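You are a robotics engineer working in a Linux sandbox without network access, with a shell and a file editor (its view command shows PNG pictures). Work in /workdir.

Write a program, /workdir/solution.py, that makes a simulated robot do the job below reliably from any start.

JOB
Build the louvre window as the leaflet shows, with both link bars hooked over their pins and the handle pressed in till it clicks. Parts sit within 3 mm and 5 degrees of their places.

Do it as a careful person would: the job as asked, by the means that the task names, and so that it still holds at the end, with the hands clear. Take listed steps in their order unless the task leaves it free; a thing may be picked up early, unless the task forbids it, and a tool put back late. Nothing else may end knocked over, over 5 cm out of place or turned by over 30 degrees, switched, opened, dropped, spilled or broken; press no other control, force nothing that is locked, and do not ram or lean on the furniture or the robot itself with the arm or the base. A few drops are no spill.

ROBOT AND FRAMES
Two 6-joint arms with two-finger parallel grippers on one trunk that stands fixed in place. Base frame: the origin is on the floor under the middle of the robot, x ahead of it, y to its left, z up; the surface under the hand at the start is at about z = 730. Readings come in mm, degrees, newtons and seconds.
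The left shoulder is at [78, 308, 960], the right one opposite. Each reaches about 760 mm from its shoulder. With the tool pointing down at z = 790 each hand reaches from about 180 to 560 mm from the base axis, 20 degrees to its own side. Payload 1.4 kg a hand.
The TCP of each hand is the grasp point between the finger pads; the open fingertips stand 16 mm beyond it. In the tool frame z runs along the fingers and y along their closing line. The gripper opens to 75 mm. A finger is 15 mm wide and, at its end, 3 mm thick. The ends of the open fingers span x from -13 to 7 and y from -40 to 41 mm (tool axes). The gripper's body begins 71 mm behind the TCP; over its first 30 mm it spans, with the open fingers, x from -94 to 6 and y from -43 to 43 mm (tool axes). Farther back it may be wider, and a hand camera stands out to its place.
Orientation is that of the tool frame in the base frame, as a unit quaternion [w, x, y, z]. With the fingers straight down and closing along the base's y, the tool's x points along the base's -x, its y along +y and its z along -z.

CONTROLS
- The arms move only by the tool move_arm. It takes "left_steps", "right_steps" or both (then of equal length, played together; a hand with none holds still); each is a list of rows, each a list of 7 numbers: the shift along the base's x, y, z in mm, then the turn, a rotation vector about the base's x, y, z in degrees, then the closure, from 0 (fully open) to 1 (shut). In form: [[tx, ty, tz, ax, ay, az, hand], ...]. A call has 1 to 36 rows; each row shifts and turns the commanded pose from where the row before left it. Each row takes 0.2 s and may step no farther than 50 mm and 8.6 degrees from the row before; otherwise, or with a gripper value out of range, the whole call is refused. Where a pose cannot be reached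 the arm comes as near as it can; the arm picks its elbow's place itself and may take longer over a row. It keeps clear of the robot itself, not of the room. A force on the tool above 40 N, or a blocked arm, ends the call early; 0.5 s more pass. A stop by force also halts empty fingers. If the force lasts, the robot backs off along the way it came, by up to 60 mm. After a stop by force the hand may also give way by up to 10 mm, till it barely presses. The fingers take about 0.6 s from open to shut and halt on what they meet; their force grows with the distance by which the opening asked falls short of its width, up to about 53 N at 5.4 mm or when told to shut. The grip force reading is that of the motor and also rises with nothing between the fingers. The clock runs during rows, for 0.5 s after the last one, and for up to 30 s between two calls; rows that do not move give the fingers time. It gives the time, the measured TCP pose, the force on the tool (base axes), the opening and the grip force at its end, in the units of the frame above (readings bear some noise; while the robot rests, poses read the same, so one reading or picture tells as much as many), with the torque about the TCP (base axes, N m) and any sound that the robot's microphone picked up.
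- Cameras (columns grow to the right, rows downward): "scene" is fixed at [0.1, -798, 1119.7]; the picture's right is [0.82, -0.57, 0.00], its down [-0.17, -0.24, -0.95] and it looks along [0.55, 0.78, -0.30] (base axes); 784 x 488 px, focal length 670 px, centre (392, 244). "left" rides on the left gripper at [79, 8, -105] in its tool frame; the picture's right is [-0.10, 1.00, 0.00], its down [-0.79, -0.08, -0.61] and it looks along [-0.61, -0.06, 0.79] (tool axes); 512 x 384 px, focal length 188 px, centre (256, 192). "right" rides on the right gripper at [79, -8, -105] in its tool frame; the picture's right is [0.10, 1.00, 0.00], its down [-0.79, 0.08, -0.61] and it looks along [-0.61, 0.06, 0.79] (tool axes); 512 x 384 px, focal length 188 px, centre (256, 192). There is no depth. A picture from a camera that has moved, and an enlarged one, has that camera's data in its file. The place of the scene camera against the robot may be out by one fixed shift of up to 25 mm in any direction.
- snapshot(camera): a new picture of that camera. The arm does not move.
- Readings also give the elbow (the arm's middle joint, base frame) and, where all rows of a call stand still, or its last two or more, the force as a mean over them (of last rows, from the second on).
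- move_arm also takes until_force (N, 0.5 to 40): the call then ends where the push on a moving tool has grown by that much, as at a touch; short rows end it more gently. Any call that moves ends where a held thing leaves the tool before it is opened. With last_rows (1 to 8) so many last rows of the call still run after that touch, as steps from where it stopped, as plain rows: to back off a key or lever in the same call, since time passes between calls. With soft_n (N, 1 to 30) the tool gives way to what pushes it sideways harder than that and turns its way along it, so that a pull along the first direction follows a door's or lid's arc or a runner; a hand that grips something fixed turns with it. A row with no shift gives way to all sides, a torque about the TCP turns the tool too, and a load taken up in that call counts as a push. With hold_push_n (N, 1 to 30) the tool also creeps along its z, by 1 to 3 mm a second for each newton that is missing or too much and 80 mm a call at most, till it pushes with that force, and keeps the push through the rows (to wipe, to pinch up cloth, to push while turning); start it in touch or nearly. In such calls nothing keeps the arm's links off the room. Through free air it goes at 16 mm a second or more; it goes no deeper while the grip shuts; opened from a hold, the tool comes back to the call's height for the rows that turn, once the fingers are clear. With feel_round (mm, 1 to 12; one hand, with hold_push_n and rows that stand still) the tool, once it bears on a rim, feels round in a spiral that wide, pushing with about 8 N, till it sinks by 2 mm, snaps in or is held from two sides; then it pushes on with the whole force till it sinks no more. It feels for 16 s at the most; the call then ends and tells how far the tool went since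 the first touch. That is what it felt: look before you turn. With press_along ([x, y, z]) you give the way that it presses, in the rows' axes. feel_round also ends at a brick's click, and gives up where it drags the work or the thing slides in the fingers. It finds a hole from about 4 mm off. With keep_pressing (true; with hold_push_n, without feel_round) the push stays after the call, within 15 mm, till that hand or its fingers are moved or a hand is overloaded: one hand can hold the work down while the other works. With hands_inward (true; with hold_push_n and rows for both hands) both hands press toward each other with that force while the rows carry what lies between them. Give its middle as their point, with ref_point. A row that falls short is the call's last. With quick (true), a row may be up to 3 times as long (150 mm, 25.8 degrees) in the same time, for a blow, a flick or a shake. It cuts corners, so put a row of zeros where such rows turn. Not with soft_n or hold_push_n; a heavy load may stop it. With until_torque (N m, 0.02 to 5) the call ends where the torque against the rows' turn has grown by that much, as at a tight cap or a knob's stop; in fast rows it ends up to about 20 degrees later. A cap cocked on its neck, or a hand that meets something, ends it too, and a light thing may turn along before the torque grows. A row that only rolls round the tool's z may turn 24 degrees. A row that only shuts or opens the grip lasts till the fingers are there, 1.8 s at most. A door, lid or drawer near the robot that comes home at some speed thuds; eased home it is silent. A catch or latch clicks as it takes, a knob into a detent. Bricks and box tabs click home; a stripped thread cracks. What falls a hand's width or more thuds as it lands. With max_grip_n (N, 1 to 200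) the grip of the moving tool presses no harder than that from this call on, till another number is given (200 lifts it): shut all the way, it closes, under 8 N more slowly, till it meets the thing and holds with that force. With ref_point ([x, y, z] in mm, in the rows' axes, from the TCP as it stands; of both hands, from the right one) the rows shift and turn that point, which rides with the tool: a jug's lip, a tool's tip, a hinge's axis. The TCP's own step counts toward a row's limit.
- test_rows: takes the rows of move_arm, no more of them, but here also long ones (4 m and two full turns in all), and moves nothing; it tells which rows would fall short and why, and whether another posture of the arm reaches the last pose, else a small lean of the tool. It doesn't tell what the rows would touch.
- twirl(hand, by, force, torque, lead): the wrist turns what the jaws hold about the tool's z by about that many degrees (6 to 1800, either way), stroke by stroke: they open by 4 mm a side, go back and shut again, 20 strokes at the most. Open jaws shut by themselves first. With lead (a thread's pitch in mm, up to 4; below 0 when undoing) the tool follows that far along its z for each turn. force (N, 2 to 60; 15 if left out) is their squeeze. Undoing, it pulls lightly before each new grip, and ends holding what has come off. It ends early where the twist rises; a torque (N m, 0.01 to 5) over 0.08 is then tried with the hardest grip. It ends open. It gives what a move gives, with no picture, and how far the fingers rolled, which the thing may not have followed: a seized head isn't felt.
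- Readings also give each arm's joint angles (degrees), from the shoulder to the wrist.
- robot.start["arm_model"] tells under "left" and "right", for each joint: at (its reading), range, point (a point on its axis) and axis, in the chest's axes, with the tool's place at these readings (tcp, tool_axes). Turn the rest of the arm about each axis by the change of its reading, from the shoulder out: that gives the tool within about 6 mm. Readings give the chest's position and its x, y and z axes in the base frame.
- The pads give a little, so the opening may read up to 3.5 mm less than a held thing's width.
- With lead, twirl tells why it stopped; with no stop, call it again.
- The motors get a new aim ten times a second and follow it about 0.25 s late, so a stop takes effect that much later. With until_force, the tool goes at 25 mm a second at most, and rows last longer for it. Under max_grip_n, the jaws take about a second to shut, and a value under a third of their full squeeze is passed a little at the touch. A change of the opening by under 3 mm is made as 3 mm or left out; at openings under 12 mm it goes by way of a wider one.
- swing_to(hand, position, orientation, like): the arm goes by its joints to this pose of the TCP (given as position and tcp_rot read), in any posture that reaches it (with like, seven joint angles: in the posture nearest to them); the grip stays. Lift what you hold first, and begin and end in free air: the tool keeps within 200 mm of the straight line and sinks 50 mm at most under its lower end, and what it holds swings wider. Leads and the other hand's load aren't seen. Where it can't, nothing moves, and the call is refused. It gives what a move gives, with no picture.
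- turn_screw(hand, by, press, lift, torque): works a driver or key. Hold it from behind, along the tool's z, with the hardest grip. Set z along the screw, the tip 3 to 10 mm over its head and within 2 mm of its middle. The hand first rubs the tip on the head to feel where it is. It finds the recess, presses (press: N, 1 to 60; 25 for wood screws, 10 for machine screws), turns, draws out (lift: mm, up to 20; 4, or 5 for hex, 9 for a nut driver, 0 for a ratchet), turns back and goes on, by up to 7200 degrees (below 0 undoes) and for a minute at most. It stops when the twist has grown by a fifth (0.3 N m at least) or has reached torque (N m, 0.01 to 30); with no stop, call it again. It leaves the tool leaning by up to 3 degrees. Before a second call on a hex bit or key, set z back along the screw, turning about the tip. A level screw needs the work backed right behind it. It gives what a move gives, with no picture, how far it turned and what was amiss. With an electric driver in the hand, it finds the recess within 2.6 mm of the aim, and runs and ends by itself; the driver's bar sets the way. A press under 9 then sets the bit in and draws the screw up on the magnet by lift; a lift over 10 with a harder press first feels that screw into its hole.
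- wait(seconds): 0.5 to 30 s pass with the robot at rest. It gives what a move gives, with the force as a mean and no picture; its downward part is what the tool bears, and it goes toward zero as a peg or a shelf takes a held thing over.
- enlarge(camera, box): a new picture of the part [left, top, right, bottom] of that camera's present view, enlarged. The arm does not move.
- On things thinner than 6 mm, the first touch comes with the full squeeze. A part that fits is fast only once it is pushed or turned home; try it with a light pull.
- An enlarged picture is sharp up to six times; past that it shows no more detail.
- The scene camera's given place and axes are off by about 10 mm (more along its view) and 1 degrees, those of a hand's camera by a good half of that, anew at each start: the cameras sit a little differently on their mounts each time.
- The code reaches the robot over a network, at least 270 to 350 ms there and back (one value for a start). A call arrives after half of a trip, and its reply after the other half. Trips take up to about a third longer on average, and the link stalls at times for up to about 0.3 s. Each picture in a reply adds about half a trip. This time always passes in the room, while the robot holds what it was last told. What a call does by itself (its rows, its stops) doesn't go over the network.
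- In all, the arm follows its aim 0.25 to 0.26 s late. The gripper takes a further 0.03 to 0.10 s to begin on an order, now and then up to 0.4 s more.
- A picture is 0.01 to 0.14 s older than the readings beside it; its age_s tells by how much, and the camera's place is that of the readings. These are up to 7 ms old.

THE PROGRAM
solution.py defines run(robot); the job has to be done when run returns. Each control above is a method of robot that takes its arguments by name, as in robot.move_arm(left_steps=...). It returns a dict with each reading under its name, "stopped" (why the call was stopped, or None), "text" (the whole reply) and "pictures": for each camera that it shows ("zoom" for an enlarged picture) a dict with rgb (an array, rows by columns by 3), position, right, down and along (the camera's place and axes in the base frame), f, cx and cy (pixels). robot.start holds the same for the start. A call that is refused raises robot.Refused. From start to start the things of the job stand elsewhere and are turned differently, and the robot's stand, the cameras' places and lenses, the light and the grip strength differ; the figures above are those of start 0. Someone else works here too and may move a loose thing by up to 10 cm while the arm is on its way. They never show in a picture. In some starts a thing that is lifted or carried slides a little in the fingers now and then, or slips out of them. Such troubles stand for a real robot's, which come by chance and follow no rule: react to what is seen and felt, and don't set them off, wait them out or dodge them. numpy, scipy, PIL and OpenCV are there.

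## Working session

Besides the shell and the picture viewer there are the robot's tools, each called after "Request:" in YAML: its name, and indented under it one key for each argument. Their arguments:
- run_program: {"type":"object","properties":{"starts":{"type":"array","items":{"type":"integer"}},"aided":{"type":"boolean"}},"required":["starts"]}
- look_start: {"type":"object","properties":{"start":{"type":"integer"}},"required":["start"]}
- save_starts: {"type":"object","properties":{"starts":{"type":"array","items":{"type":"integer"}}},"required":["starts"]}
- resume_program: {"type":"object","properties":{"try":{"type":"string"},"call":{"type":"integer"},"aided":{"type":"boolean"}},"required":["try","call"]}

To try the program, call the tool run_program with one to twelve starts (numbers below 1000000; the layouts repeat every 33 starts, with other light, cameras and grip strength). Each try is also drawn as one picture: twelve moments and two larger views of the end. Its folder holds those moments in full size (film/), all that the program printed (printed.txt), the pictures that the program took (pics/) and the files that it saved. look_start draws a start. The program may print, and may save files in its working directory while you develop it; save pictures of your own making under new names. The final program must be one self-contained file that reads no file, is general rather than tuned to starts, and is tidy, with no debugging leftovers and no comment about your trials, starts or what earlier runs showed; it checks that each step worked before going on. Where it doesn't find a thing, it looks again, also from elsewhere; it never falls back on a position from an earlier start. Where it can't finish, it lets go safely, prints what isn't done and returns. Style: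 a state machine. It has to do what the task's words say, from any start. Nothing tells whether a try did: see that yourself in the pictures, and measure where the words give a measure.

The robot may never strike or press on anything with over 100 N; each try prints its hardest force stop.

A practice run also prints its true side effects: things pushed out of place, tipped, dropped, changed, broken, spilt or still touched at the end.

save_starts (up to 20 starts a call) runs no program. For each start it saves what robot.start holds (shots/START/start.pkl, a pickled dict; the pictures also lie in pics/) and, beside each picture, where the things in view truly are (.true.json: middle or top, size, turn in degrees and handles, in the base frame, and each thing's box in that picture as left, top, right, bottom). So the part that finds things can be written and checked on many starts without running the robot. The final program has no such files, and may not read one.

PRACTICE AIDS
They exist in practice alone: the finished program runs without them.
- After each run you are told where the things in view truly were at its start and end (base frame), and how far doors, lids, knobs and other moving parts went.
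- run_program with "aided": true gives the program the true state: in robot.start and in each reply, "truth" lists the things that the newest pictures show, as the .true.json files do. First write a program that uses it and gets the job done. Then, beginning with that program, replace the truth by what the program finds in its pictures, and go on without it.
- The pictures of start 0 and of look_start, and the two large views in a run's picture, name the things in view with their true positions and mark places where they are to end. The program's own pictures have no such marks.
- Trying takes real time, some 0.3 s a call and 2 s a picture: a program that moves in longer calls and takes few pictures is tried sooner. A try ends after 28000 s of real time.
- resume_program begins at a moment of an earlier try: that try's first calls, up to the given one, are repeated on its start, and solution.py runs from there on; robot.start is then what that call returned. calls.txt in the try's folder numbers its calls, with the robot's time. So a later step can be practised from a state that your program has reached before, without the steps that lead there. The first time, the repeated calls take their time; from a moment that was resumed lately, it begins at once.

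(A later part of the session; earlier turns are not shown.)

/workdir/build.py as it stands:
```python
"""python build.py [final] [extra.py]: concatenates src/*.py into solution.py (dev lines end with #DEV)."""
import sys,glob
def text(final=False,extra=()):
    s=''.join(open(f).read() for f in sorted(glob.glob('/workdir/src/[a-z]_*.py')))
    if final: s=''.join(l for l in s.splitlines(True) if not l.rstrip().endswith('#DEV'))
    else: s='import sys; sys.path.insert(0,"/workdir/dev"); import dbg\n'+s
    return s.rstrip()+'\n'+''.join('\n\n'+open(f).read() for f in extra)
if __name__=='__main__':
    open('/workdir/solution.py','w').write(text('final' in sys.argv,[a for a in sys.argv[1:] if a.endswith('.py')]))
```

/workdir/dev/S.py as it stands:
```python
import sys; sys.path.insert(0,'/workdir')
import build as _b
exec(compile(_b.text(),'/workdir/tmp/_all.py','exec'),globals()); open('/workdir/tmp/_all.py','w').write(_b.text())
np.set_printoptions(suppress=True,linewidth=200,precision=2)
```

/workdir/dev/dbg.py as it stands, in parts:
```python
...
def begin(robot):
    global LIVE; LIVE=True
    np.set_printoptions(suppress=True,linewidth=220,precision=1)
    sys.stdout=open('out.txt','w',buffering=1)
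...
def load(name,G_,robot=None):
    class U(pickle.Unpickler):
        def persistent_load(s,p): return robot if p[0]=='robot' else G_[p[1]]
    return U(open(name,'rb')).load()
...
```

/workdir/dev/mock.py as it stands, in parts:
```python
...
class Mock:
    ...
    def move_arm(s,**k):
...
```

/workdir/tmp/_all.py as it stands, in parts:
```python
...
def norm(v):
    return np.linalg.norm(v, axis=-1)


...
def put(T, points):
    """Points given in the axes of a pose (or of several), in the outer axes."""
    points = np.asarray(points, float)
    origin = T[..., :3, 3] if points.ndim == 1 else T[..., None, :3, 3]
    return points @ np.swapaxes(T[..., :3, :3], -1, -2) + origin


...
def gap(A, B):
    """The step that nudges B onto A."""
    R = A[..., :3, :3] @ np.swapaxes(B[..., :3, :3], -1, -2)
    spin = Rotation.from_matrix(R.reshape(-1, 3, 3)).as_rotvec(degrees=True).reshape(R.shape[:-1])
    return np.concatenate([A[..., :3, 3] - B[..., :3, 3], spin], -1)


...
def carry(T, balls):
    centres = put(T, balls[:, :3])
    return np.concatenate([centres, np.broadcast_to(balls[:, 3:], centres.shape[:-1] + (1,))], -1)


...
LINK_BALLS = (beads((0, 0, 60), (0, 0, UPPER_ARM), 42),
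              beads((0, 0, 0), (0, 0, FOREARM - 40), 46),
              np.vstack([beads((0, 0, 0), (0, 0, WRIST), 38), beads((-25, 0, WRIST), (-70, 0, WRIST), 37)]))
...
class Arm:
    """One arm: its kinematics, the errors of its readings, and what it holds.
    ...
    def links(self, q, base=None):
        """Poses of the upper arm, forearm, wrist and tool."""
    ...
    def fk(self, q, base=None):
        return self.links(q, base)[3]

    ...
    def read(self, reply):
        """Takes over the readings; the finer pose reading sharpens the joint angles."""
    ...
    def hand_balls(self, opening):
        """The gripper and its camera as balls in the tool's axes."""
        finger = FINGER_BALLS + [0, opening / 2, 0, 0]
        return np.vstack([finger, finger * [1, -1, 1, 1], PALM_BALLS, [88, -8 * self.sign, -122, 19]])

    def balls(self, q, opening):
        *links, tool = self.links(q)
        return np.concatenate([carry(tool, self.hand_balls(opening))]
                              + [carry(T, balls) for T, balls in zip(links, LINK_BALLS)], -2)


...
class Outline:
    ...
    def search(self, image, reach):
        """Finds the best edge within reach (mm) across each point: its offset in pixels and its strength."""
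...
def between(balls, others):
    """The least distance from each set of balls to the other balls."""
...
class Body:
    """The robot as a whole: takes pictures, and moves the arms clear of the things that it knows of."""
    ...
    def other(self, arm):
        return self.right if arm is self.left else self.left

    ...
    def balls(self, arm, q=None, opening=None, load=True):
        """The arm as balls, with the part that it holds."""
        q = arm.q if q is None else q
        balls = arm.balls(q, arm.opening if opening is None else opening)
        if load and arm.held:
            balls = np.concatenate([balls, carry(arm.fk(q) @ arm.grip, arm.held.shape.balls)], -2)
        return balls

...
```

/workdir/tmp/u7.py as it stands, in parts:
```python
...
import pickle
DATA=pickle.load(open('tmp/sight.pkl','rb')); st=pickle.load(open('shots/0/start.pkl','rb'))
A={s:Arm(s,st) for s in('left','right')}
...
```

View /workdir/runs/015_start37/film.png

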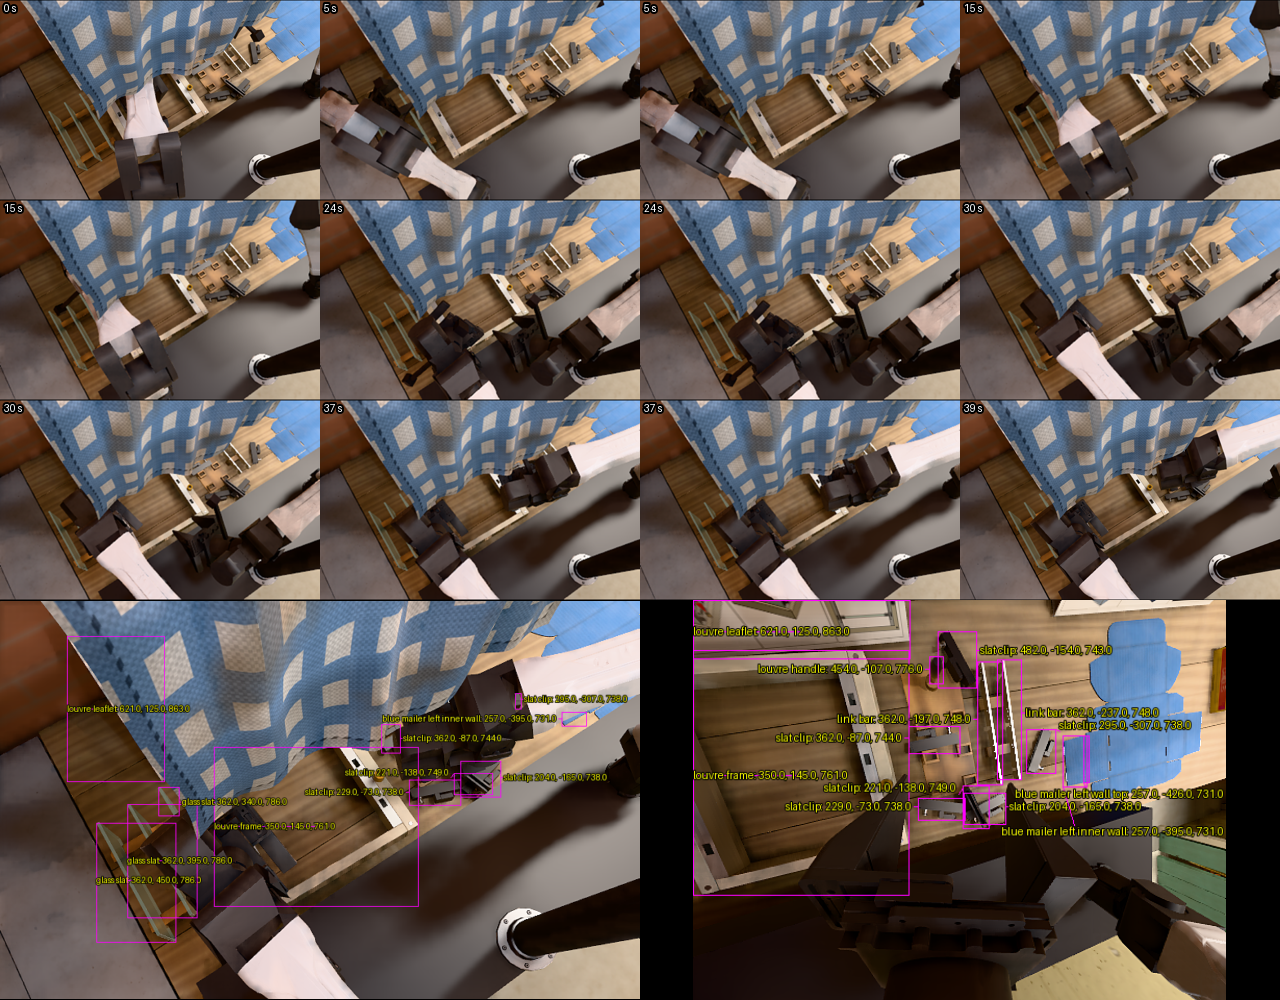

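```bash
cd /workdir && cat > probe3.py <<'E'
def run(robot):
    import pickle
    dbg.G=globals(); dbg.begin(robot); S=Body(robot); rng=np.random.default_rng(int(robot.start['left_position'][0]*10)); out=[]
    def test(arm,q):
        path=np.linspace(arm.motors,q,37); T=arm.fk(path,arm.drawn_base)
        rows=[[*map(float,s),0.] for s in gap(T[1:],T[:-1])]
        try: r=robot.test_rows(**{arm.side+'_steps':rows})['text']
        except robot.Refused as e: r='REFUSED '+str(e)
        out.append((arm.side,path,S.other(arm).motors,r)); print(arm.side,q,r[:300].replace('\n',' | '))
    test(S.left,np.array([-13.4,-50.3,141.5,52.6,68.9,-6.1]))
    n=0
    while n<260:
        arm=S.arms[n%2]; q=rng.uniform([-50,-80,30,-86,4,-116],[115,80,173,86,176,116])
        T=arm.fk(q,arm.drawn_base); B=arm.balls(np.linspace(arm.motors,q,12),75)
        if not(745<T[2,3]<1150 and T[0,3]>90 and T[2,2]<.5) or (B[...,2]-B[...,3]).min()<735: continue
        if norm(T[:2,3]-[60,-300*arm.sign])>330 and T[0,3]>230 and rng.random()<.85: continue
        if between(B,S.balls(S.other(arm))).min()<30: continue
        test(arm,q); n+=1
    pickle.dump(out,open('tests.pkl','wb'))
E
python build.py probe3.py
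```

```text
(no output)
```

Request:
run_program:
  starts: [37,36]

```text
start 37: the program ran to its end; ended at 101 s after 261 calls; force stops 0; side effects: none; picture: runs/016_start37/film.png
truly, at the start (base frame, mm): louvre frame middle [350.0, 145.0, 761.0], turned -92.0 degrees; glass slat middle [362.0, 450.0, 786.0], turned 0.0 degrees; glass slat middle [362.0, 395.0, 786.0], turned 0.0 degrees; glass slat middle [362.0, 340.0, 786.0], turned 0.0 degrees; slat clip middle [204.0, -165.0, 738.0], turned -167.0 degrees; slat clip middle [229.0, -73.0, 738.0], turned 159.0 degrees; slat clip middle [482.0, -154.0, 743.0], turned 111.0 degrees; slat clip middle [221.0, -138.0, 749.0], turned -59.0 degrees; slat clip middle [295.0, -307.0, 738.0], turned -121.0 degrees; slat clip middle [362.0, -87.0, 744.0], turned 1.0 degrees; link bar middle [362.0, -197.0, 748.0], turned -90.0 degrees; link bar middle [362.0, -237.0, 748.0], turned -90.0 degrees; louvre handle middle [454.0, -107.0, 776.0], turned 90.0 degrees; blue mailer left inner wall middle [257.0, -395.0, 731.0], turned to 0.0 degrees (shut 90.0, open 0.0); louvre leaflet middle [621.0, 125.0, 863.0], turned -90.0 degrees; blue mailer left wall top middle [257.0, -426.0, 731.0], turned to 0.0 degrees (shut 90.0, open 0.0)
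truly, at the end (base frame, mm): louvre frame middle [350.0, 145.0, 761.0], turned -92.0 degrees; glass slat middle [362.0, 450.0, 786.0], turned 0.0 degrees; glass slat middle [362.0, 395.0, 786.0], turned 0.0 degrees; glass slat middle [362.0, 340.0, 786.0], turned 0.0 degrees; slat clip middle [204.0, -165.0, 738.0], turned -167.0 degrees; slat clip middle [229.0, -73.0, 738.0], turned 159.0 degrees; slat clip middle [482.0, -154.0, 743.0], turned 111.0 degrees; slat clip middle [221.0, -138.0, 749.0], turned -59.0 degrees; slat clip middle [295.0, -307.0, 738.0], turned -121.0 degrees; slat clip middle [362.0, -87.0, 744.0], turned 1.0 degrees; link bar middle [362.0, -197.0, 748.0], turned -90.0 degrees; link bar middle [362.0, -237.0, 748.0], turned -90.0 degrees; louvre handle middle [454.0, -107.0, 776.0], turned 90.0 degrees; blue mailer left inner wall middle [257.0, -395.0, 731.0], turned to 0.0 degrees (shut 90.0, open 0.0); louvre leaflet middle [621.0, 125.0, 863.0], turned -90.0 degrees; blue mailer left wall top middle [257.0, -426.0, 731.0], turned to 0.0 degrees (shut 90.0, open 0.0)
truly, parts that move: blue mailer left inner wall turns from 90 (shut) to 0 (open) degrees: 0 at the start, 0 to 0 on the way, 0 at the end; blue mailer left wall top turns from 90 (shut) to 0 (open) degrees: 0 at the start, 0 to 0 on the way, 0 at the end

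start 36: the program ran to its end; ended at 96 s after 261 calls; force stops 0; side effects: none; picture: runs/016_start36/film.png
truly, at the start (base frame, mm): louvre frame middle [418.0, 104.0, 761.0], turned -83.0 degrees; glass slat middle [462.0, 400.0, 786.0], turned 0.0 degrees; glass slat middle [462.0, 345.0, 786.0], turned 0.0 degrees; glass slat middle [462.0, 290.0, 786.0], turned 0.0 degrees; slat clip middle [550.0, -324.0, 738.0], turned 72.0 degrees; slat clip middle [484.0, -403.0, 738.0], turned 160.0 degrees; slat clip middle [543.0, -180.0, 752.0], turned -154.0 degrees; slat clip middle [278.0, -128.0, 738.0], turned -48.0 degrees; slat clip middle [640.0, -220.0, 738.0], turned -151.0 degrees; slat clip middle [559.0, -234.0, 761.0], turned 175.0 degrees; link bar middle [462.0, -247.0, 748.0], turned -90.0 degrees; link bar middle [462.0, -287.0, 748.0], turned -90.0 degrees; louvre handle middle [557.0, -156.0, 776.0], turned 90.0 degrees; blue mailer left front ear middle [275.0, -513.0, 731.0], turned to -0.0 degrees (shut 90.0, open 0.0); blue mailer left wall top middle [357.0, -475.0, 731.0], turned to 0.0 degrees (shut 90.0, open 0.0); blue mailer left inner wall middle [357.0, -445.0, 731.0], turned to 0.0 degrees (shut 90.0, open 0.0)
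truly, at the end (base frame, mm): louvre frame middle [418.0, 104.0, 761.0], turned -83.0 degrees; glass slat middle [462.0, 400.0, 786.0], turned 0.0 degrees; glass slat middle [462.0, 345.0, 786.0], turned 0.0 degrees; glass slat middle [462.0, 290.0, 786.0], turned 0.0 degrees; slat clip middle [550.0, -324.0, 738.0], turned 72.0 degrees; slat clip middle [484.0, -403.0, 738.0], turned 160.0 degrees; slat clip middle [543.0, -180.0, 752.0], turned -154.0 degrees; slat clip middle [278.0, -128.0, 738.0], turned -48.0 degrees; slat clip middle [640.0, -220.0, 738.0], turned -151.0 degrees; slat clip middle [559.0, -234.0, 761.0], turned 175.0 degrees; link bar middle [462.0, -247.0, 748.0], turned -90.0 degrees; link bar middle [462.0, -287.0, 748.0], turned -90.0 degrees; louvre handle middle [557.0, -156.0, 776.0], turned 90.0 degrees; blue mailer left front ear middle [275.0, -513.0, 731.0], turned to -0.0 degrees (shut 90.0, open 0.0); blue mailer left wall top middle [357.0, -475.0, 731.0], turned to 0.0 degrees (shut 90.0, open 0.0); blue mailer left inner wall middle [357.0, -445.0, 731.0], turned to 0.0 degrees (shut 90.0, open 0.0)
truly, parts that move: blue mailer left front ear turns from 90 (shut) to 0 (open) degrees: -0 at the start, -0 to -0 on the way, -0 at the end; blue mailer left wall top turns from 90 (shut) to 0 (open) degrees: 0 at the start, 0 to 0 on the way, 0 at the end; blue mailer left inner wall turns from 90 (shut) to 0 (open) degrees: 0 at the start, 0 to 0 on the way, 0 at the end
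```

```bash
cd /workdir && head -1 runs/016_start37/out.txt; cat runs/016_start3[67]/out.txt | grep -vi "all.*reach\|every row" | cut -c1-260 | head -30; cat runs/016_start3[67]/out.txt | sed 's/.*\]//; s/[-0-9.]\+/N/g' | sort | uniq -c | sort -rn | head -20 | cut -c1-300
```

```text
left [-13.4 -50.3 141.5  52.6  68.9  -6.1] every row is in reach
    374  every row is in reach
     48  degrees about the base axes)
      7  left hand would fall short: row N, N, N, N, N, N, N, N, N, N, N, N, N, N, N, N (row N: the arm would meet the robot's body; short by N mm and N degrees; no clear posture reaches the last pose from here)
      5  right hand would fall short: row N, N, N, N, N, N, N, N, N, N, N, N, N, N (row N: the arm would meet the robot's body; short by N mm and N degrees; no clear posture reaches the last pose from here)
      5  right hand would fall short: row N, N, N, N, N, N, N, N, N, N, N, N (row N: the arm would meet the robot's body; short by N mm and N degrees; no clear posture reaches the last pose from here)
      4  right hand would fall short: row N, N, N, N, N, N, N, N, N, N, N, N, N (row N: the arm would meet the robot's body; short by N mm and N degrees; no clear posture reaches the last pose from here)
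      4  right hand would fall short: row N, N, N, N, N, N, N, N, N (row N: the arm would meet the robot's body; short by N mm and N degrees; no clear posture reaches the last pose from here)
      4  right hand would fall short: row N, N, N, N, N, N, N, N (row N: the arm would meet the robot's body; short by N mm and N degrees; no clear posture reaches the last pose from here)
      4  right hand would fall short: row N, N, N, N, N, N, N (row N: the arm would meet the robot's body; short by N mm and N degrees; no clear posture reaches the last pose from here)
      4  right hand would fall short: row N, N, N, N, N (row N: the arm would meet the robot's body; short by N mm and N degrees; no clear posture reaches the last pose from here)
      4  left hand would fall short: row N, N, N, N, N, N, N, N, N, N, N, N, N, N (row N: the arm would meet the robot's body; short by N mm and N degrees; no clear posture reaches the last pose from here)
      4  left hand would fall short: row N, N, N, N, N, N, N, N, N, N, N, N (row N: the arm would meet the robot's body; short by N mm and N degrees; no clear posture reaches the last pose from here)
      4  left hand would fall short: row N, N, N, N, N, N, N, N (row N: the arm would meet the robot's body; short by N mm and N degrees; no clear posture reaches the last pose from here)
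      3  right hand would fall short: row N, N, N, N, N, N, N, N, N, N, N (row N: the arm would meet the robot's body; short by N mm and N degrees; no clear posture reaches the last pose from here)
      3  left hand would fall short: row N, N, N, N, N, N, N, N, N, N, N, N, N, N, N, N, N, N, N (row N: the arm would meet the robot's body; short by N mm and N degrees; no clear posture reaches the last pose from here)
      3  left hand would fall short: row N, N, N, N, N, N, N, N, N, N, N, N, N (row N: the arm would meet the robot's body; short by N mm and N degrees; no clear posture reaches the last pose from here)
      3  left hand would fall short: row N, N, N, N, N, N, N, N, N, N (row N: the arm would meet the robot's body; short by N mm and N degrees; no clear posture reaches the last pose from here)
      3  left hand would fall short: row N, N, N, N, N, N, N (row N: the arm would meet the robot's body; short by N mm and N degrees; no clear posture reaches the last pose from here)
      2  right hand would fall short: row N, N, N, N, N, N, N, N, N, N, N, N, N, N, N, N, N, N, N (row N: the arm would meet the robot's body; short by N mm and N degrees; no clear posture reaches the last pose from here)
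      2  right hand would fall short: row N, N, N, N, N, N, N, N, N, N, N, N, N, N, N, N, N, N (row N: the arm would meet the robot's body; short by N mm and N degrees; no clear posture reaches the last pose from here)
```

```bash
cd /workdir && cat > probe4.py <<'E'
def run(robot):
    dbg.G=globals(); np.set_printoptions(suppress=True,linewidth=220,precision=1)
    import pickle
    S,V,tr=dbg.load('/workdir/runs/015_start37/data.pkl',globals(),robot); L,R=S.arms
    for a in S.arms: a.read(robot.start); a.aim=a.motors.copy()
    print(robot.start['text'][:700])
    q=np.array([-13.4,-50.3,141.5,52.6,68.9,-6.1])
    T=L.fk(np.linspace(L.motors,q,4),L.drawn_base); rows=[[*map(float,s),0.] for s in gap(T[1:],T[:-1])]
    print(robot.test_rows(left_steps=rows)['text'])
    print(robot.move_arm(left_steps=rows)['text'][:900])
E
python build.py probe4.py; cat > tmp/t16.py <<'E'
import sys,re,pickle; sys.path.insert(0,'dev')
from S import *; import S as SS, collections
st=pickle.load(open('shots/0/start.pkl','rb')); A={s:Arm(s,st) for s in('left','right')}
D=[]; why=collections.Counter()
for k in (36,37):
    for side,path,oq,txt in pickle.load(open(f'runs/016_start{k}/tests.pkl','rb')):
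        m=re.search(r'short: row (\d+).*?\(row \d+: ([^;]*)',txt)
        if m: why[m[2]]+=1
        elif 'every' not in txt: why[txt[:60]]+=1; continue
        D.append((side,path,int(m[1]) if m else None,m[2] if m else ''))
print(why); pickle.dump(D,open('tmp/tests.pkl','wb'))
for side,path,n,w in D:
    if n and 'body' in w:
        a=A[side]; q=path[n]; T=a.fk(q,a.drawn_base); print(side,n,q.round(),T[:3,3].round(),put(T,[88,-8*a.sign,-122]).round())
E
python tmp/t16.py | head -70
```

```text
Counter({"the arm would meet the robot's body": 148})
left 34 [-11. -47. 139.  54.  70.  -4.] [236. 279. 976.] [  94.  308. 1018.]
right 34 [ 73.  28. 123.  73. 123. -65.] [ 229. -177.  882.] [ 256. -100. 1009.]
left 35 [ 76.  27. 132.  78. 151.  42.] [215. 222. 917.] [ 80. 217. 983.]
right 33 [ 28. -47. 161.  43.  96.  82.] [ 196. -196.  873.] [  93. -141.  967.]
left 18 [ 67.  18. 120.  49. 114.  -0.] [214. 107. 850.] [147. 158. 975.]
right 35 [-42.  28. 138.  43.  53.  74.] [ 270. -312.  816.] [ 299. -347.  960.]
left 35 [100. -11. 137.  28. 144. -41.] [168.  38. 976.] [ 126.  156. 1059.]
left 22 [ 74.  35. 114. -12. 120.   3.] [ 268. -129.  811.] [174. -12. 827.]
right 17 [ 27.   2. 135.  77. 130.  32.] [ 178. -341.  926.] [ 105. -255. 1026.]
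left 21 [ 69.  14. 132.   6. 111.  23.] [222.  -9. 821.] [115.  83. 874.]
left 35 [ 99.  24. 107.  37. 128. -74.] [134. -94. 907.] [ 134.  -46. 1050.]
right 31 [-10. -14. 147.  79.  43.  37.] [ 140. -172.  969.] [ 128. -229. 1108.]
left 32 [ 59. -25. 149.  60.  85. -84.] [148. 210. 869.] [236. 255. 983.]
right 29 [ 54.  39. 109.  59.  93. -19.] [ 208. -136.  795.] [ 223. -165.  942.]
left 27 [ 52.  16. 131.   6.  58.  14.] [189. -25. 835.] [153. 109. 893.]
left 30 [ 35.  46. 113.  66.  19. -71.] [159.  54. 829.] [206. 196. 815.]
right 25 [ -7. -47. 142.  69. 112. -26.] [ 148. -390.  953.] [  40. -375. 1058.]
left 30 [ 73.  34.  89.  56.  82. -72.] [194. -74. 853.] [286. -23. 961.]
right 25 [ 52.   6. 137.  64. 148.  13.] [ 245. -284.  932.] [ 126. -258. 1021.]
left 30 [ 47. -25. 151.  32.  80.  81.] [158.  91. 887.] [  64.   99. 1004.]
left 30 [100.  -4. 114.  49. 161. -55.] [ 179.   12. 1099.] [ 105.  108. 1188.]
right 30 [ -6. -19. 148.  53.  89. -82.] [ 202. -356.  862.] [ 192. -446.  983.]
right 24 [ 64.  24. 121.  55. 121. -73.] [ 274. -138.  856.] [ 299. -112. 1003.]
right 33 [-30. -40. 139.  72.  86.  55.] [ 185. -316.  945.] [ 147. -227. 1061.]
right 23 [ 59.  30. 147.  21. 139. -49.] [ 265. -246.  806.] [ 222. -231.  950.]
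left 32 [ 11.  50. 133.  80.  21.  73.] [196.  99. 882.] [326. 159. 931.]
right 28 [ 34.  26. 152.  22. 134. -43.] [ 228. -351.  803.] [ 202. -325.  949.]
right 34 [ 51.  28. 119.  74.  72. -48.] [ 138. -174.  856.] [ 233. -223.  962.]
left 25 [-25.  -0. 135.  72.  64.  -9.] [172. 279. 911.] [ 114.  332. 1040.]
right 27 [-16. -14. 144.  53. 101. -18.] [ 168. -377.  871.] [  95. -367. 1002.]
left 36 [ 94.  25.  88.  85. 137.  81.] [132. -12. 952.] [-15.  11. 979.]
left 26 [ 51.  37. 104.  65.  81.  55.] [175.  64. 818.] [141.  29. 960.]
right 33 [ 45.  14. 149. -33.  20.   2.] [151.  10. 885.] [ 173. -132.  841.]
left 10 [ 50.  20. 114.  64.  89.  -9.] [201. 140. 864.] [ 191.  189. 1007.]
right 32 [ 27. -63. 136.  65. 149.  41.] [ 206. -368. 1050.] [  88. -282. 1016.]
left 27 [-21. -41. 146.  44.  49. -26.] [257. 274. 952.] [126. 347. 967.]
right 25 [ 19. -40. 141.  76. 117. -80.] [ 196. -372.  970.] [ 190. -400. 1118.]
left 23 [ 74.   4. 124.  56. 114.  70.] [154.  80. 880.] [ 27.  77. 961.]
left 15 [ 56.  29. 113.  78. 109.  52.] [172. 171. 866.] [ 96. 104. 978.]
left 35 [  6.   4. 168.  -0. 146. 102.] [243. 397. 792.] [240. 247. 788.]
right 21 [ 38.  17. 132.  61. 108. -27.] [ 202. -278.  858.] [ 207. -282. 1009.]
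left 18 [ 44.  20. 133.  79. 107.   4.] [140. 288. 908.] [ 143.  237. 1050.]
left 21 [ 58.  36. 137.  39. 133. -37.] [248. 250. 806.] [221. 218. 951.]
right 29 [-29.  47. 117.  82. 148.  45.] [ 134. -484.  874.] [ 188. -361.  943.]
right 28 [ 79.  19. 131.  37. 154. -29.] [ 258. -103.  908.] [ 161. -148. 1013.]
right 30 [-43.  12. 146.  76.  51.  62.] [ 200. -246.  924.] [ 249. -318. 1047.]
left 27 [-10. -22. 151.  56.  48.  15.] [167. 197. 910.] [  79.  254. 1019.]
right 26 [ 57.  19. 125.  54. 107.  -1.] [ 204. -172.  840.] [ 156. -196.  981.]
right 30 [ 47. -60. 149.  39.  99. -12.] [ 219. -183.  973.] [ 121. -297.  985.]
right 30 [ 61.  29. 156. -53. 141.  75.] [311. -54. 794.] [167.  -9. 779.]
right 20 [ 34.  24. 136.  75. 118.   2.] [ 153. -329.  901.] [ 155. -263. 1036.]
left 34 [  0. -53. 168.  49.  45.  61.] [141. 154. 908.] [  55.  190. 1027.]
right 33 [ 77.   6. 153. -33. 126. -84.] [265.  -1. 907.] [ 237. -121.  993.]
right 31 [ 59.   2. 143.  25. 116.  -8.] [ 238. -154.  834.] [ 153. -228.  934.]
right 25 [ 62.  23. 133.  30. 118. -56.] [ 268. -143.  805.] [ 264. -173.  952.]
left 33 [ 67. -49. 153.  33. 117. -11.] [210. 158. 941.] [123. 278. 971.]
right 23 [-13.  -2. 140.  52. 123.   1.] [ 176. -419.  880.] [ 123. -344.  999.]
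left 16 [ 56.  29. 114.  66.  96. -30.] [202. 163. 844.] [231. 185. 990.]
right 25 [ 28.  18. 143.  49. 129. -86.] [ 255. -351.  848.] [ 318. -309.  978.]
right 19 [-16. -26. 138.  60.  80.   9.] [ 211. -307.  921.] [ 106. -292. 1029.]
right 29 [ 49.  14. 159. -32.  68. -36.] [226. -49. 776.] [ 229. -197.  804.]
left 23 [ 75.  14. 130.  20. 122.  83.] [198. -10. 823.] [ 56. -13. 873.]
right 29 [-12.  15. 152.  29. 157.  34.] [ 150. -465.  844.] [ 106. -324.  873.]
right 26 [-38. -34. 132.  80.  47. -16.] [ 195. -272. 1002.] [  62. -304. 1064.]
left 36 [68. 71. 51. 36. 61. 93.] [ 174. -289.  787.] [ 135. -240.  924.]
right 20 [-20.  31. 132.  72.  58.  45.] [ 199. -228.  882.] [ 258. -268. 1014.]
right 35 [ 72.  47. 107.  70. 141. -24.] [ 266. -127.  857.] [208. -84. 989.]
left 32 [ 69.  19. 119.  39. 110. -45.] [248.  56. 845.] [244. 123. 980.]
right 31 [-41.   9. 143.  54.  33. -67.] [ 235. -297.  863.] [ 117. -390.  870.]Exception ignored on flushing sys.stdout:
BrokenPipeError: [Errno 32] Broken pipe
```

Request:
resume_program:
  try: "015_start37"
  call: 17

```text
start 37: the program ran to its end; ended at 39 s after 2 calls; force stops 0; side effects: none; picture: runs/017_start37/film.png
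truly, at the start (base frame, mm): louvre frame middle [350.0, 145.0, 761.0], turned -92.0 degrees; glass slat middle [362.0, 450.0, 786.0], turned 0.0 degrees; glass slat middle [362.0, 395.0, 786.0], turned 0.0 degrees; glass slat middle [362.0, 340.0, 786.0], turned 0.0 degrees; slat clip middle [204.0, -165.0, 738.0], turned -167.0 degrees; slat clip middle [229.0, -73.0, 738.0], turned 159.0 degrees; slat clip middle [482.0, -154.0, 743.0], turned 111.0 degrees; slat clip middle [221.0, -138.0, 749.0], turned -59.0 degrees; slat clip middle [295.0, -307.0, 738.0], turned -121.0 degrees; slat clip middle [362.0, -87.0, 744.0], turned 1.0 degrees; link bar middle [362.0, -197.0, 748.0], turned -90.0 degrees; link bar middle [362.0, -237.0, 748.0], turned -90.0 degrees; louvre handle middle [454.0, -107.0, 776.0], turned 90.0 degrees; blue mailer left inner wall middle [257.0, -395.0, 731.0], turned to 0.0 degrees (shut 90.0, open 0.0); louvre leaflet middle [621.0, 125.0, 863.0], turned -90.0 degrees; blue mailer left wall top middle [257.0, -426.0, 731.0], turned to 0.0 degrees (shut 90.0, open 0.0)
truly, at the end (base frame, mm): louvre frame middle [350.0, 145.0, 761.0], turned -92.0 degrees; glass slat middle [362.0, 450.0, 786.0], turned 0.0 degrees; glass slat middle [362.0, 395.0, 786.0], turned 0.0 degrees; glass slat middle [362.0, 340.0, 786.0], turned 0.0 degrees; slat clip middle [204.0, -165.0, 738.0], turned -167.0 degrees; slat clip middle [229.0, -73.0, 738.0], turned 159.0 degrees; slat clip middle [482.0, -154.0, 743.0], turned 111.0 degrees; slat clip middle [221.0, -138.0, 749.0], turned -59.0 degrees; slat clip middle [295.0, -307.0, 738.0], turned -121.0 degrees; slat clip middle [362.0, -87.0, 744.0], turned 1.0 degrees; link bar middle [362.0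, -197.0, 748.0], turned -90.0 degrees; link bar middle [362.0, -237.0, 748.0], turned -90.0 degrees; louvre handle middle [454.0, -107.0, 776.0], turned 90.0 degrees; louvre leaflet middle [621.0, 125.0, 863.0], turned -90.0 degrees
truly, parts that move: blue mailer left inner wall turns from 90 (shut) to 0 (open) degrees: 0 at the start, 0 to 0 on the way, 0 at the end; blue mailer left wall top turns from 90 (shut) to 0 (open) degrees: 0 at the start, 0 to 0 on the way, 0 at the end
time: 37.9
left_position: [229.6, 285.8, 977.9]
left_tcp_rot: [0.262, -0.052, 0.956, -0.117]
left_contact_force: [0.4, 0.8, 1.1]
left_ft_torque: [0.01, 0.01, 0.0]
left_width: 75.0
left_grasp_force: 0.1
left_joint angles: [-12.0, -42.5, 0.0, 135.2, 58.4, 72.5, -1.2]
left_elbow: [-95.1, 266.9, 1155.0]
left hand out of reach, approached as far as the arm can: row 2 (row 2: the arm would meet the robot's body; short by 3.0 mm and 5.0 degrees)
right_position: [283.7, -4.3, 998.2]
right_tcp_rot: [0.053, 0.961, -0.092, 0.257]
right_contact_force: [-0.3, -0.8, -0.9]
right_ft_torque: [0.07, -0.04, 0.02]
right_width: 75.0
right_grasp_force: 0.1
right_joint angles: [72.1, 15.8, 0.0, 92.6, 71.1, 120.3, 
left hand would fall short: row 1, 2, 3 (row 1: the arm would meet the robot's body; short by 2.0 mm and 3.0 degrees; no clear posture reaches the last pose from here; it does with the tool turned by [-7.0, 9.0, -9.0] degrees about the base axes)
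time: 39.3
left_position: [229.6, 285.9, 977.9]
left_tcp_rot: [0.262, -0.052, 0.956, -0.117]
left_contact_force: [0.4, -0.1, 0.9]
left_ft_torque: [-0.04, -0.01, 0.03]
left_width: 75.0
left_grasp_force: 0.2
left_joint angles: [-12.0, -42.5, 0.0, 135.2, 58.4, 72.5, -1.2]
left_elbow: [-95.1, 266.9, 1155.0]
left hand out of reach, approached as far as the arm can: row 1 (row 1: the arm would meet the robot's body; short by 2.0 mm and 3.0 degrees)
right_position: [283.7, -4.5, 998.3]
right_tcp_rot: [0.053, 0.961, -0.092, 0.257]
right_contact_force: [-0.1, 0.6, 0.5]
right_ft_torque: [0.02, 0.02, 0.02]
right_width: 75.0
right_grasp_force: 0.0
right_joint angles: [72.1, 15.8, 0.0, 92.6, 71.2, 120.3, -97.1]
right_elbow: [88.1, -212.9, 1213.9]
left joints allow a turn about the tool's z of: [0.0, -110.0]
chest position: [-0.2, 0.0, 960.0]
chest axes: [[1.0, 0.0, 0.0], [0.0, 1.0, 0.0], [0.0, 0.0, 1
```

```bash
cd /workdir && cat > tmp/t16b.py <<'E'
import sys,re,pickle; sys.path.insert(0,'dev')
from S import *
st=pickle.load(open('shots/0/start.pkl','rb')); A={s:Arm(s,st) for s in('left','right')}
D=[]
for k in (36,37):
    for side,path,oq,txt in pickle.load(open(f'runs/016_start{k}/tests.pkl','rb')):
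        m=re.search(r'short: row (\d+)',txt); D.append((side,path,int(m[1]) if m else None))
def seg(P,a,b):
    d=b-a; t=np.clip(np.sum((P[...,:3]-a[...,None,:])*d[...,None,:],-1)/np.sum(d*d,-1)[...,None],0,1)
    return norm(P[...,:3]-a[...,None,:]-t[...,None]*d[...,None,:])-P[...,3]
def feats(a,q):
    up,fore,wr,tool=a.links(q,a.drawn_base); H=a.hand_balls(75); B=np.concatenate([carry(tool,H),carry(wr,LINK_BALLS[2])],-2)
    o=a.drawn_base[:3,3]; one=np.ones((len(q),1))
    F=[seg(B,one*(o-[0,0,230]),one*(o-[0,0,90])),seg(B,one*(o-[0,0,90]),up[:,:3,3]),seg(B,up[:,:3,3],fore[:,:3,3]),seg(B[:,:len(H)],fore[:,:3,3],put(fore,[0,0,200])),
       seg(B,one*[0,0,730],one*[0,0,1300]),seg(B,one*[60,300*a.sign,730],one*[60,300*a.sign,960])]
    return np.stack([f.min(1) for f in F],1),np.stack([f.argmin(1) for f in F],1),B
free=[];bad=[]
for side,path,n in D:
    F,I,B=feats(A[side],path)
    free.append(F[1:n] if n else F[1:])
    if n: bad.append((F[n],F[n-1],I[n],path[n],side))
free=np.vstack(free); print('free mins',np.sort(free,0)[[0,3,10,30,100]].round())
lo=np.sort(free,0)[0]
for f,g,i,q,s in sorted(bad,key=lambda b:(b[0]-lo).min()): 
    k=(f-lo).argmin(); print(s[0],k,i[k],f.round(),(g[k]).round(),q.round())
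E
python tmp/t16b.py | awk 'NR<=6 || NR%3==0 || NR>135'
```

```text
free mins [[ 27. -12.   3.  37. -19.  87.]
 [ 41.  -6.   7.  39. -17.  97.]
 [ 54.  16.  22.  43.  -5. 131.]
 [ 75.  41.  34.  49.  17. 170.]
 [ 94.  53.  45.  51.  46. 225.]]
l 4 159 [310. 245. 174.  62. -30. 267.] -19.0 [100.  -4. 114.  49. 161. -55.]
r 4 161 [231. 164. 143.  93. -28. 229.] -17.0 [100.   0. 148. -11. 162. 105.]
l 3 129 [296. 251. 200.  50.  -1. 170.] 50.0 [ 94.  25.  88.  85. 137.  81.]
r 3 129 [141. 104.  77.  52. 388. 655.] 53.0 [-29.  47. 117.  82. 148.  45.]
r 3 129 [159.  86.  27.  54. 291. 553.] 54.0 [-38. -34. 132.  80.  47. -16.]
r 0 0 [ 45.  39.  38.  60. 185. 395.] 52.0 [ 55.  -6. 142.  71. 105. -12.]
l 3 129 [110. 101.  63.  55. 301. 555.] 55.0 [  7.  33. 123.  78. 123.  31.]
l 3 129 [127.  46.  42.  55. 244. 501.] 55.0 [-14. -39. 137.  78.  45. -50.]
r 3 129 [111.  39.  39.  56. 270. 547.] 56.0 [ 19. -40. 141.  76. 117. -80.]
l 3 129 [132. 128.  87.  56. 223. 452.] 56.0 [ 35.  29. 117.  75. 100.  25.]
l 3 129 [ 84.  73.  80.  57. 231. 493.] 57.0 [ 14.  12. 131.  74. 104.  46.]
l 2 155 [ 87.  72.  24.  59. 298. 551.] 29.0 [-25.  -0. 135.  72.  64.  -9.]
r 3 129 [ 88.  62.  36.  58. 231. 463.] 58.0 [ 36.  -8. 138.  73. 115.  33.]
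r 3 129 [119.  43.  43.  59. 172. 456.] 58.0 [  6. -51. 143.  73.  56.  87.]
r 3 129 [102.  95.  95.  59. 275. 527.] 59.0 [-20.  31. 132.  72.  58.  45.]
r 3 129 [ 90.  36.  36.  59. 309. 585.] 59.0 [-20.  15. 137.  73. 145.  57.]
l 3 129 [130. 110.  67.  60. 204. 393.] 60.0 [ 46.  16. 123.  70.  98.  -2.]
r 3 129 [108.  40.  40.  61. 147. 439.] 61.0 [ 85. -58. 146.  69. 114.  59.]
l 3 129 [132. 102.  66.  62. 225. 434.] 62.0 [ 39.  20. 124.  67. 101.   8.]
l 3 129 [101. 103.  77.  63. 250. 432.] 62.0 [ 40.  26. 129.  67. 115. -12.]
l 3 129 [127. 112. 109.  64. 158. 356.] 64.0 [ 54.  25. 127.  65. 117.  49.]
l 3 129 [160. 168. 195.  65. 139. 349.] 64.0 [ 35.  46. 113.  66.  19. -71.]
l 0 155 [ 56.  53.  85.  75. 246. 501.] 66.0 [ 26.  37. 139.  48. 136.  48.]
r 3 129 [101.  97.  99.  65. 190. 451.] 65.0 [ 29.  13. 134.  62. 112.  59.]
r 3 129 [102. 103.  98.  66. 238. 440.] 66.0 [ 38.  17. 132.  61. 108. -27.]
r 3 129 [140.  56.  35.  67. 292. 579.] 66.0 [-16. -26. 138.  60.  80.   9.]
l 2 155 [113.  34.  34.  77. 215. 443.] 40.0 [ 25. -30. 144.  41.  69.   5.]
l 3 129 [133.  69.  49.  68. 139. 317.] 68.0 [ 66.  16. 134.  59. 132.   8.]
r 3 129 [ 70.  48.  54.  69. 243. 480.] 69.0 [ 35. -26. 155.  56. 113. -56.]
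r 3 129 [161. 105.  90.  70. 183. 326.] 70.0 [ 57.  19. 125.  54. 107.  -1.]
r 3 129 [137.  91.  88.  71. 163. 313.] 70.0 [ 61.  16. 128.  54. 123.  26.]
l 3 129 [ 96.  84.  90.  71. 292. 547.] 71.0 [-21.   5. 142.  53.  70.  41.]
r 3 129 [ 88.  86. 107.  72. 341. 582.] 71.0 [-41.   9. 143.  54.  33. -67.]
r 2 155 [ 91.  38.  38.  78. 106. 395.] 40.0 [ 60. -56. 154.  40.  70. -25.]
l 3 129 [ 97.  89.  98.  73. 258. 469.] 72.0 [ 33.  11. 143.  49. 114. -47.]
l 3 129 [343. 330. 214.  74. 165. 164.] 74.0 [ 73.  38.  92.  47. 115. -57.]
r 3 129 [ 97.  72.  72.  76. 150. 423.] 76.0 [ 28. -47. 161.  43.  96.  82.]
l 3 129 [127. 130. 129.  79. 172. 351.] 78.0 [ 58.  36. 137.  39. 133. -37.]
r 3 129 [210. 154. 123.  81.  76. 233.] 80.0 [ 79.  19. 131.  37. 154. -29.]
r 3 155 [184. 123. 106.  82. 101. 305.] 85.0 [ 39.  14. 146.   7.  13.  53.]
r 3 129 [115.  84.  84.  84. 166. 339.] 84.0 [ 59.   2. 143.  25. 116.  -8.]
l 3 129 [260. 233. 187.  86.  38. 234.] 85.0 [ 75.  14. 130.  20. 122.  83.]
r 3 129 [131. 136. 133.  86. 169. 357.] 86.0 [ 59.  30. 147.  21. 139. -49.]
r 3 129 [168. 147. 130.  87. 142. 309.] 88.0 [ 37.  20. 152. -49.  16.  17.]
l 3 129 [308. 289. 213.  88. 126. 166.] 87.0 [ 74.  30. 109.  12. 108. -35.]
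r 3 129 [100.  91. 100.  88. 155. 325.] 87.0 [ 62.  29. 143.  16. 141.  -9.]
r 3 129 [292. 238. 190.  89. 124. 248.] 88.0 [ 70.  15. 129.   7. 107. -62.]
r 3 129 [236. 201. 169.  89. 162. 235.] 89.0 [ 61.  28. 139. -33.  79.   0.]
l 3 129 [205. 199. 184.  89. 123. 256.] 88.0 [ 69.  14. 132.   6. 111.  23.]
r 3 129 [168. 117. 106.  89. 151. 327.] 90.0 [ 49.  14. 159. -32.  68. -36.]
l 3 129 [195. 184. 185.  89. 154. 263.] 89.0 [ 52.  16. 131.   6.  58.  14.]
r 3 129 [204. 143. 127.  89.  88. 257.] 90.0 [ 77.   6. 153. -33. 126. -84.]
l 3 129 [203. 190. 162.  90.  98. 285.] 89.0 [ 55.  15. 141.   1.  75.  51.]
l 3 129 [206. 137. 122.  90. 114. 314.] 89.0 [ 66. -10. 154.  -1.  96. -62.]
r 3 129 [241. 178. 153.  90.  55. 241.] 90.0 [ 59.   5. 144. -10.  77.  75.]
r 3 129 [173. 102.  93.  91. 135. 386.] 91.0 [ 48. -12. 163. -10. 111.  63.]
l 3 129 [313. 294. 210.  91. 123. 173.] 91.0 [ 74.  35. 114. -12. 120.   3.]
l 3 129 [113.  79.  72.  91. 307. 557.] 91.0 [  6.   4. 168.  -0. 146. 102.]
r 3 129 [183. 159. 140.  91. 112. 287.] 92.0 [ 45.  14. 149. -33.  20.   2.]
r 3 129 [234. 196. 166.  92. 109. 248.] 91.0 [ 73.  28. 140. -16. 136. -64.]
l 3 129 [ 95. 104. 143.  93. 325. 540.] 92.0 [-18.  32. 148.  -9.  22.   1.]
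l 3 129 [129. 114. 103.  93. 150. 368.] 93.0 [ 64. -14. 160. -12. 169.  20.]
```

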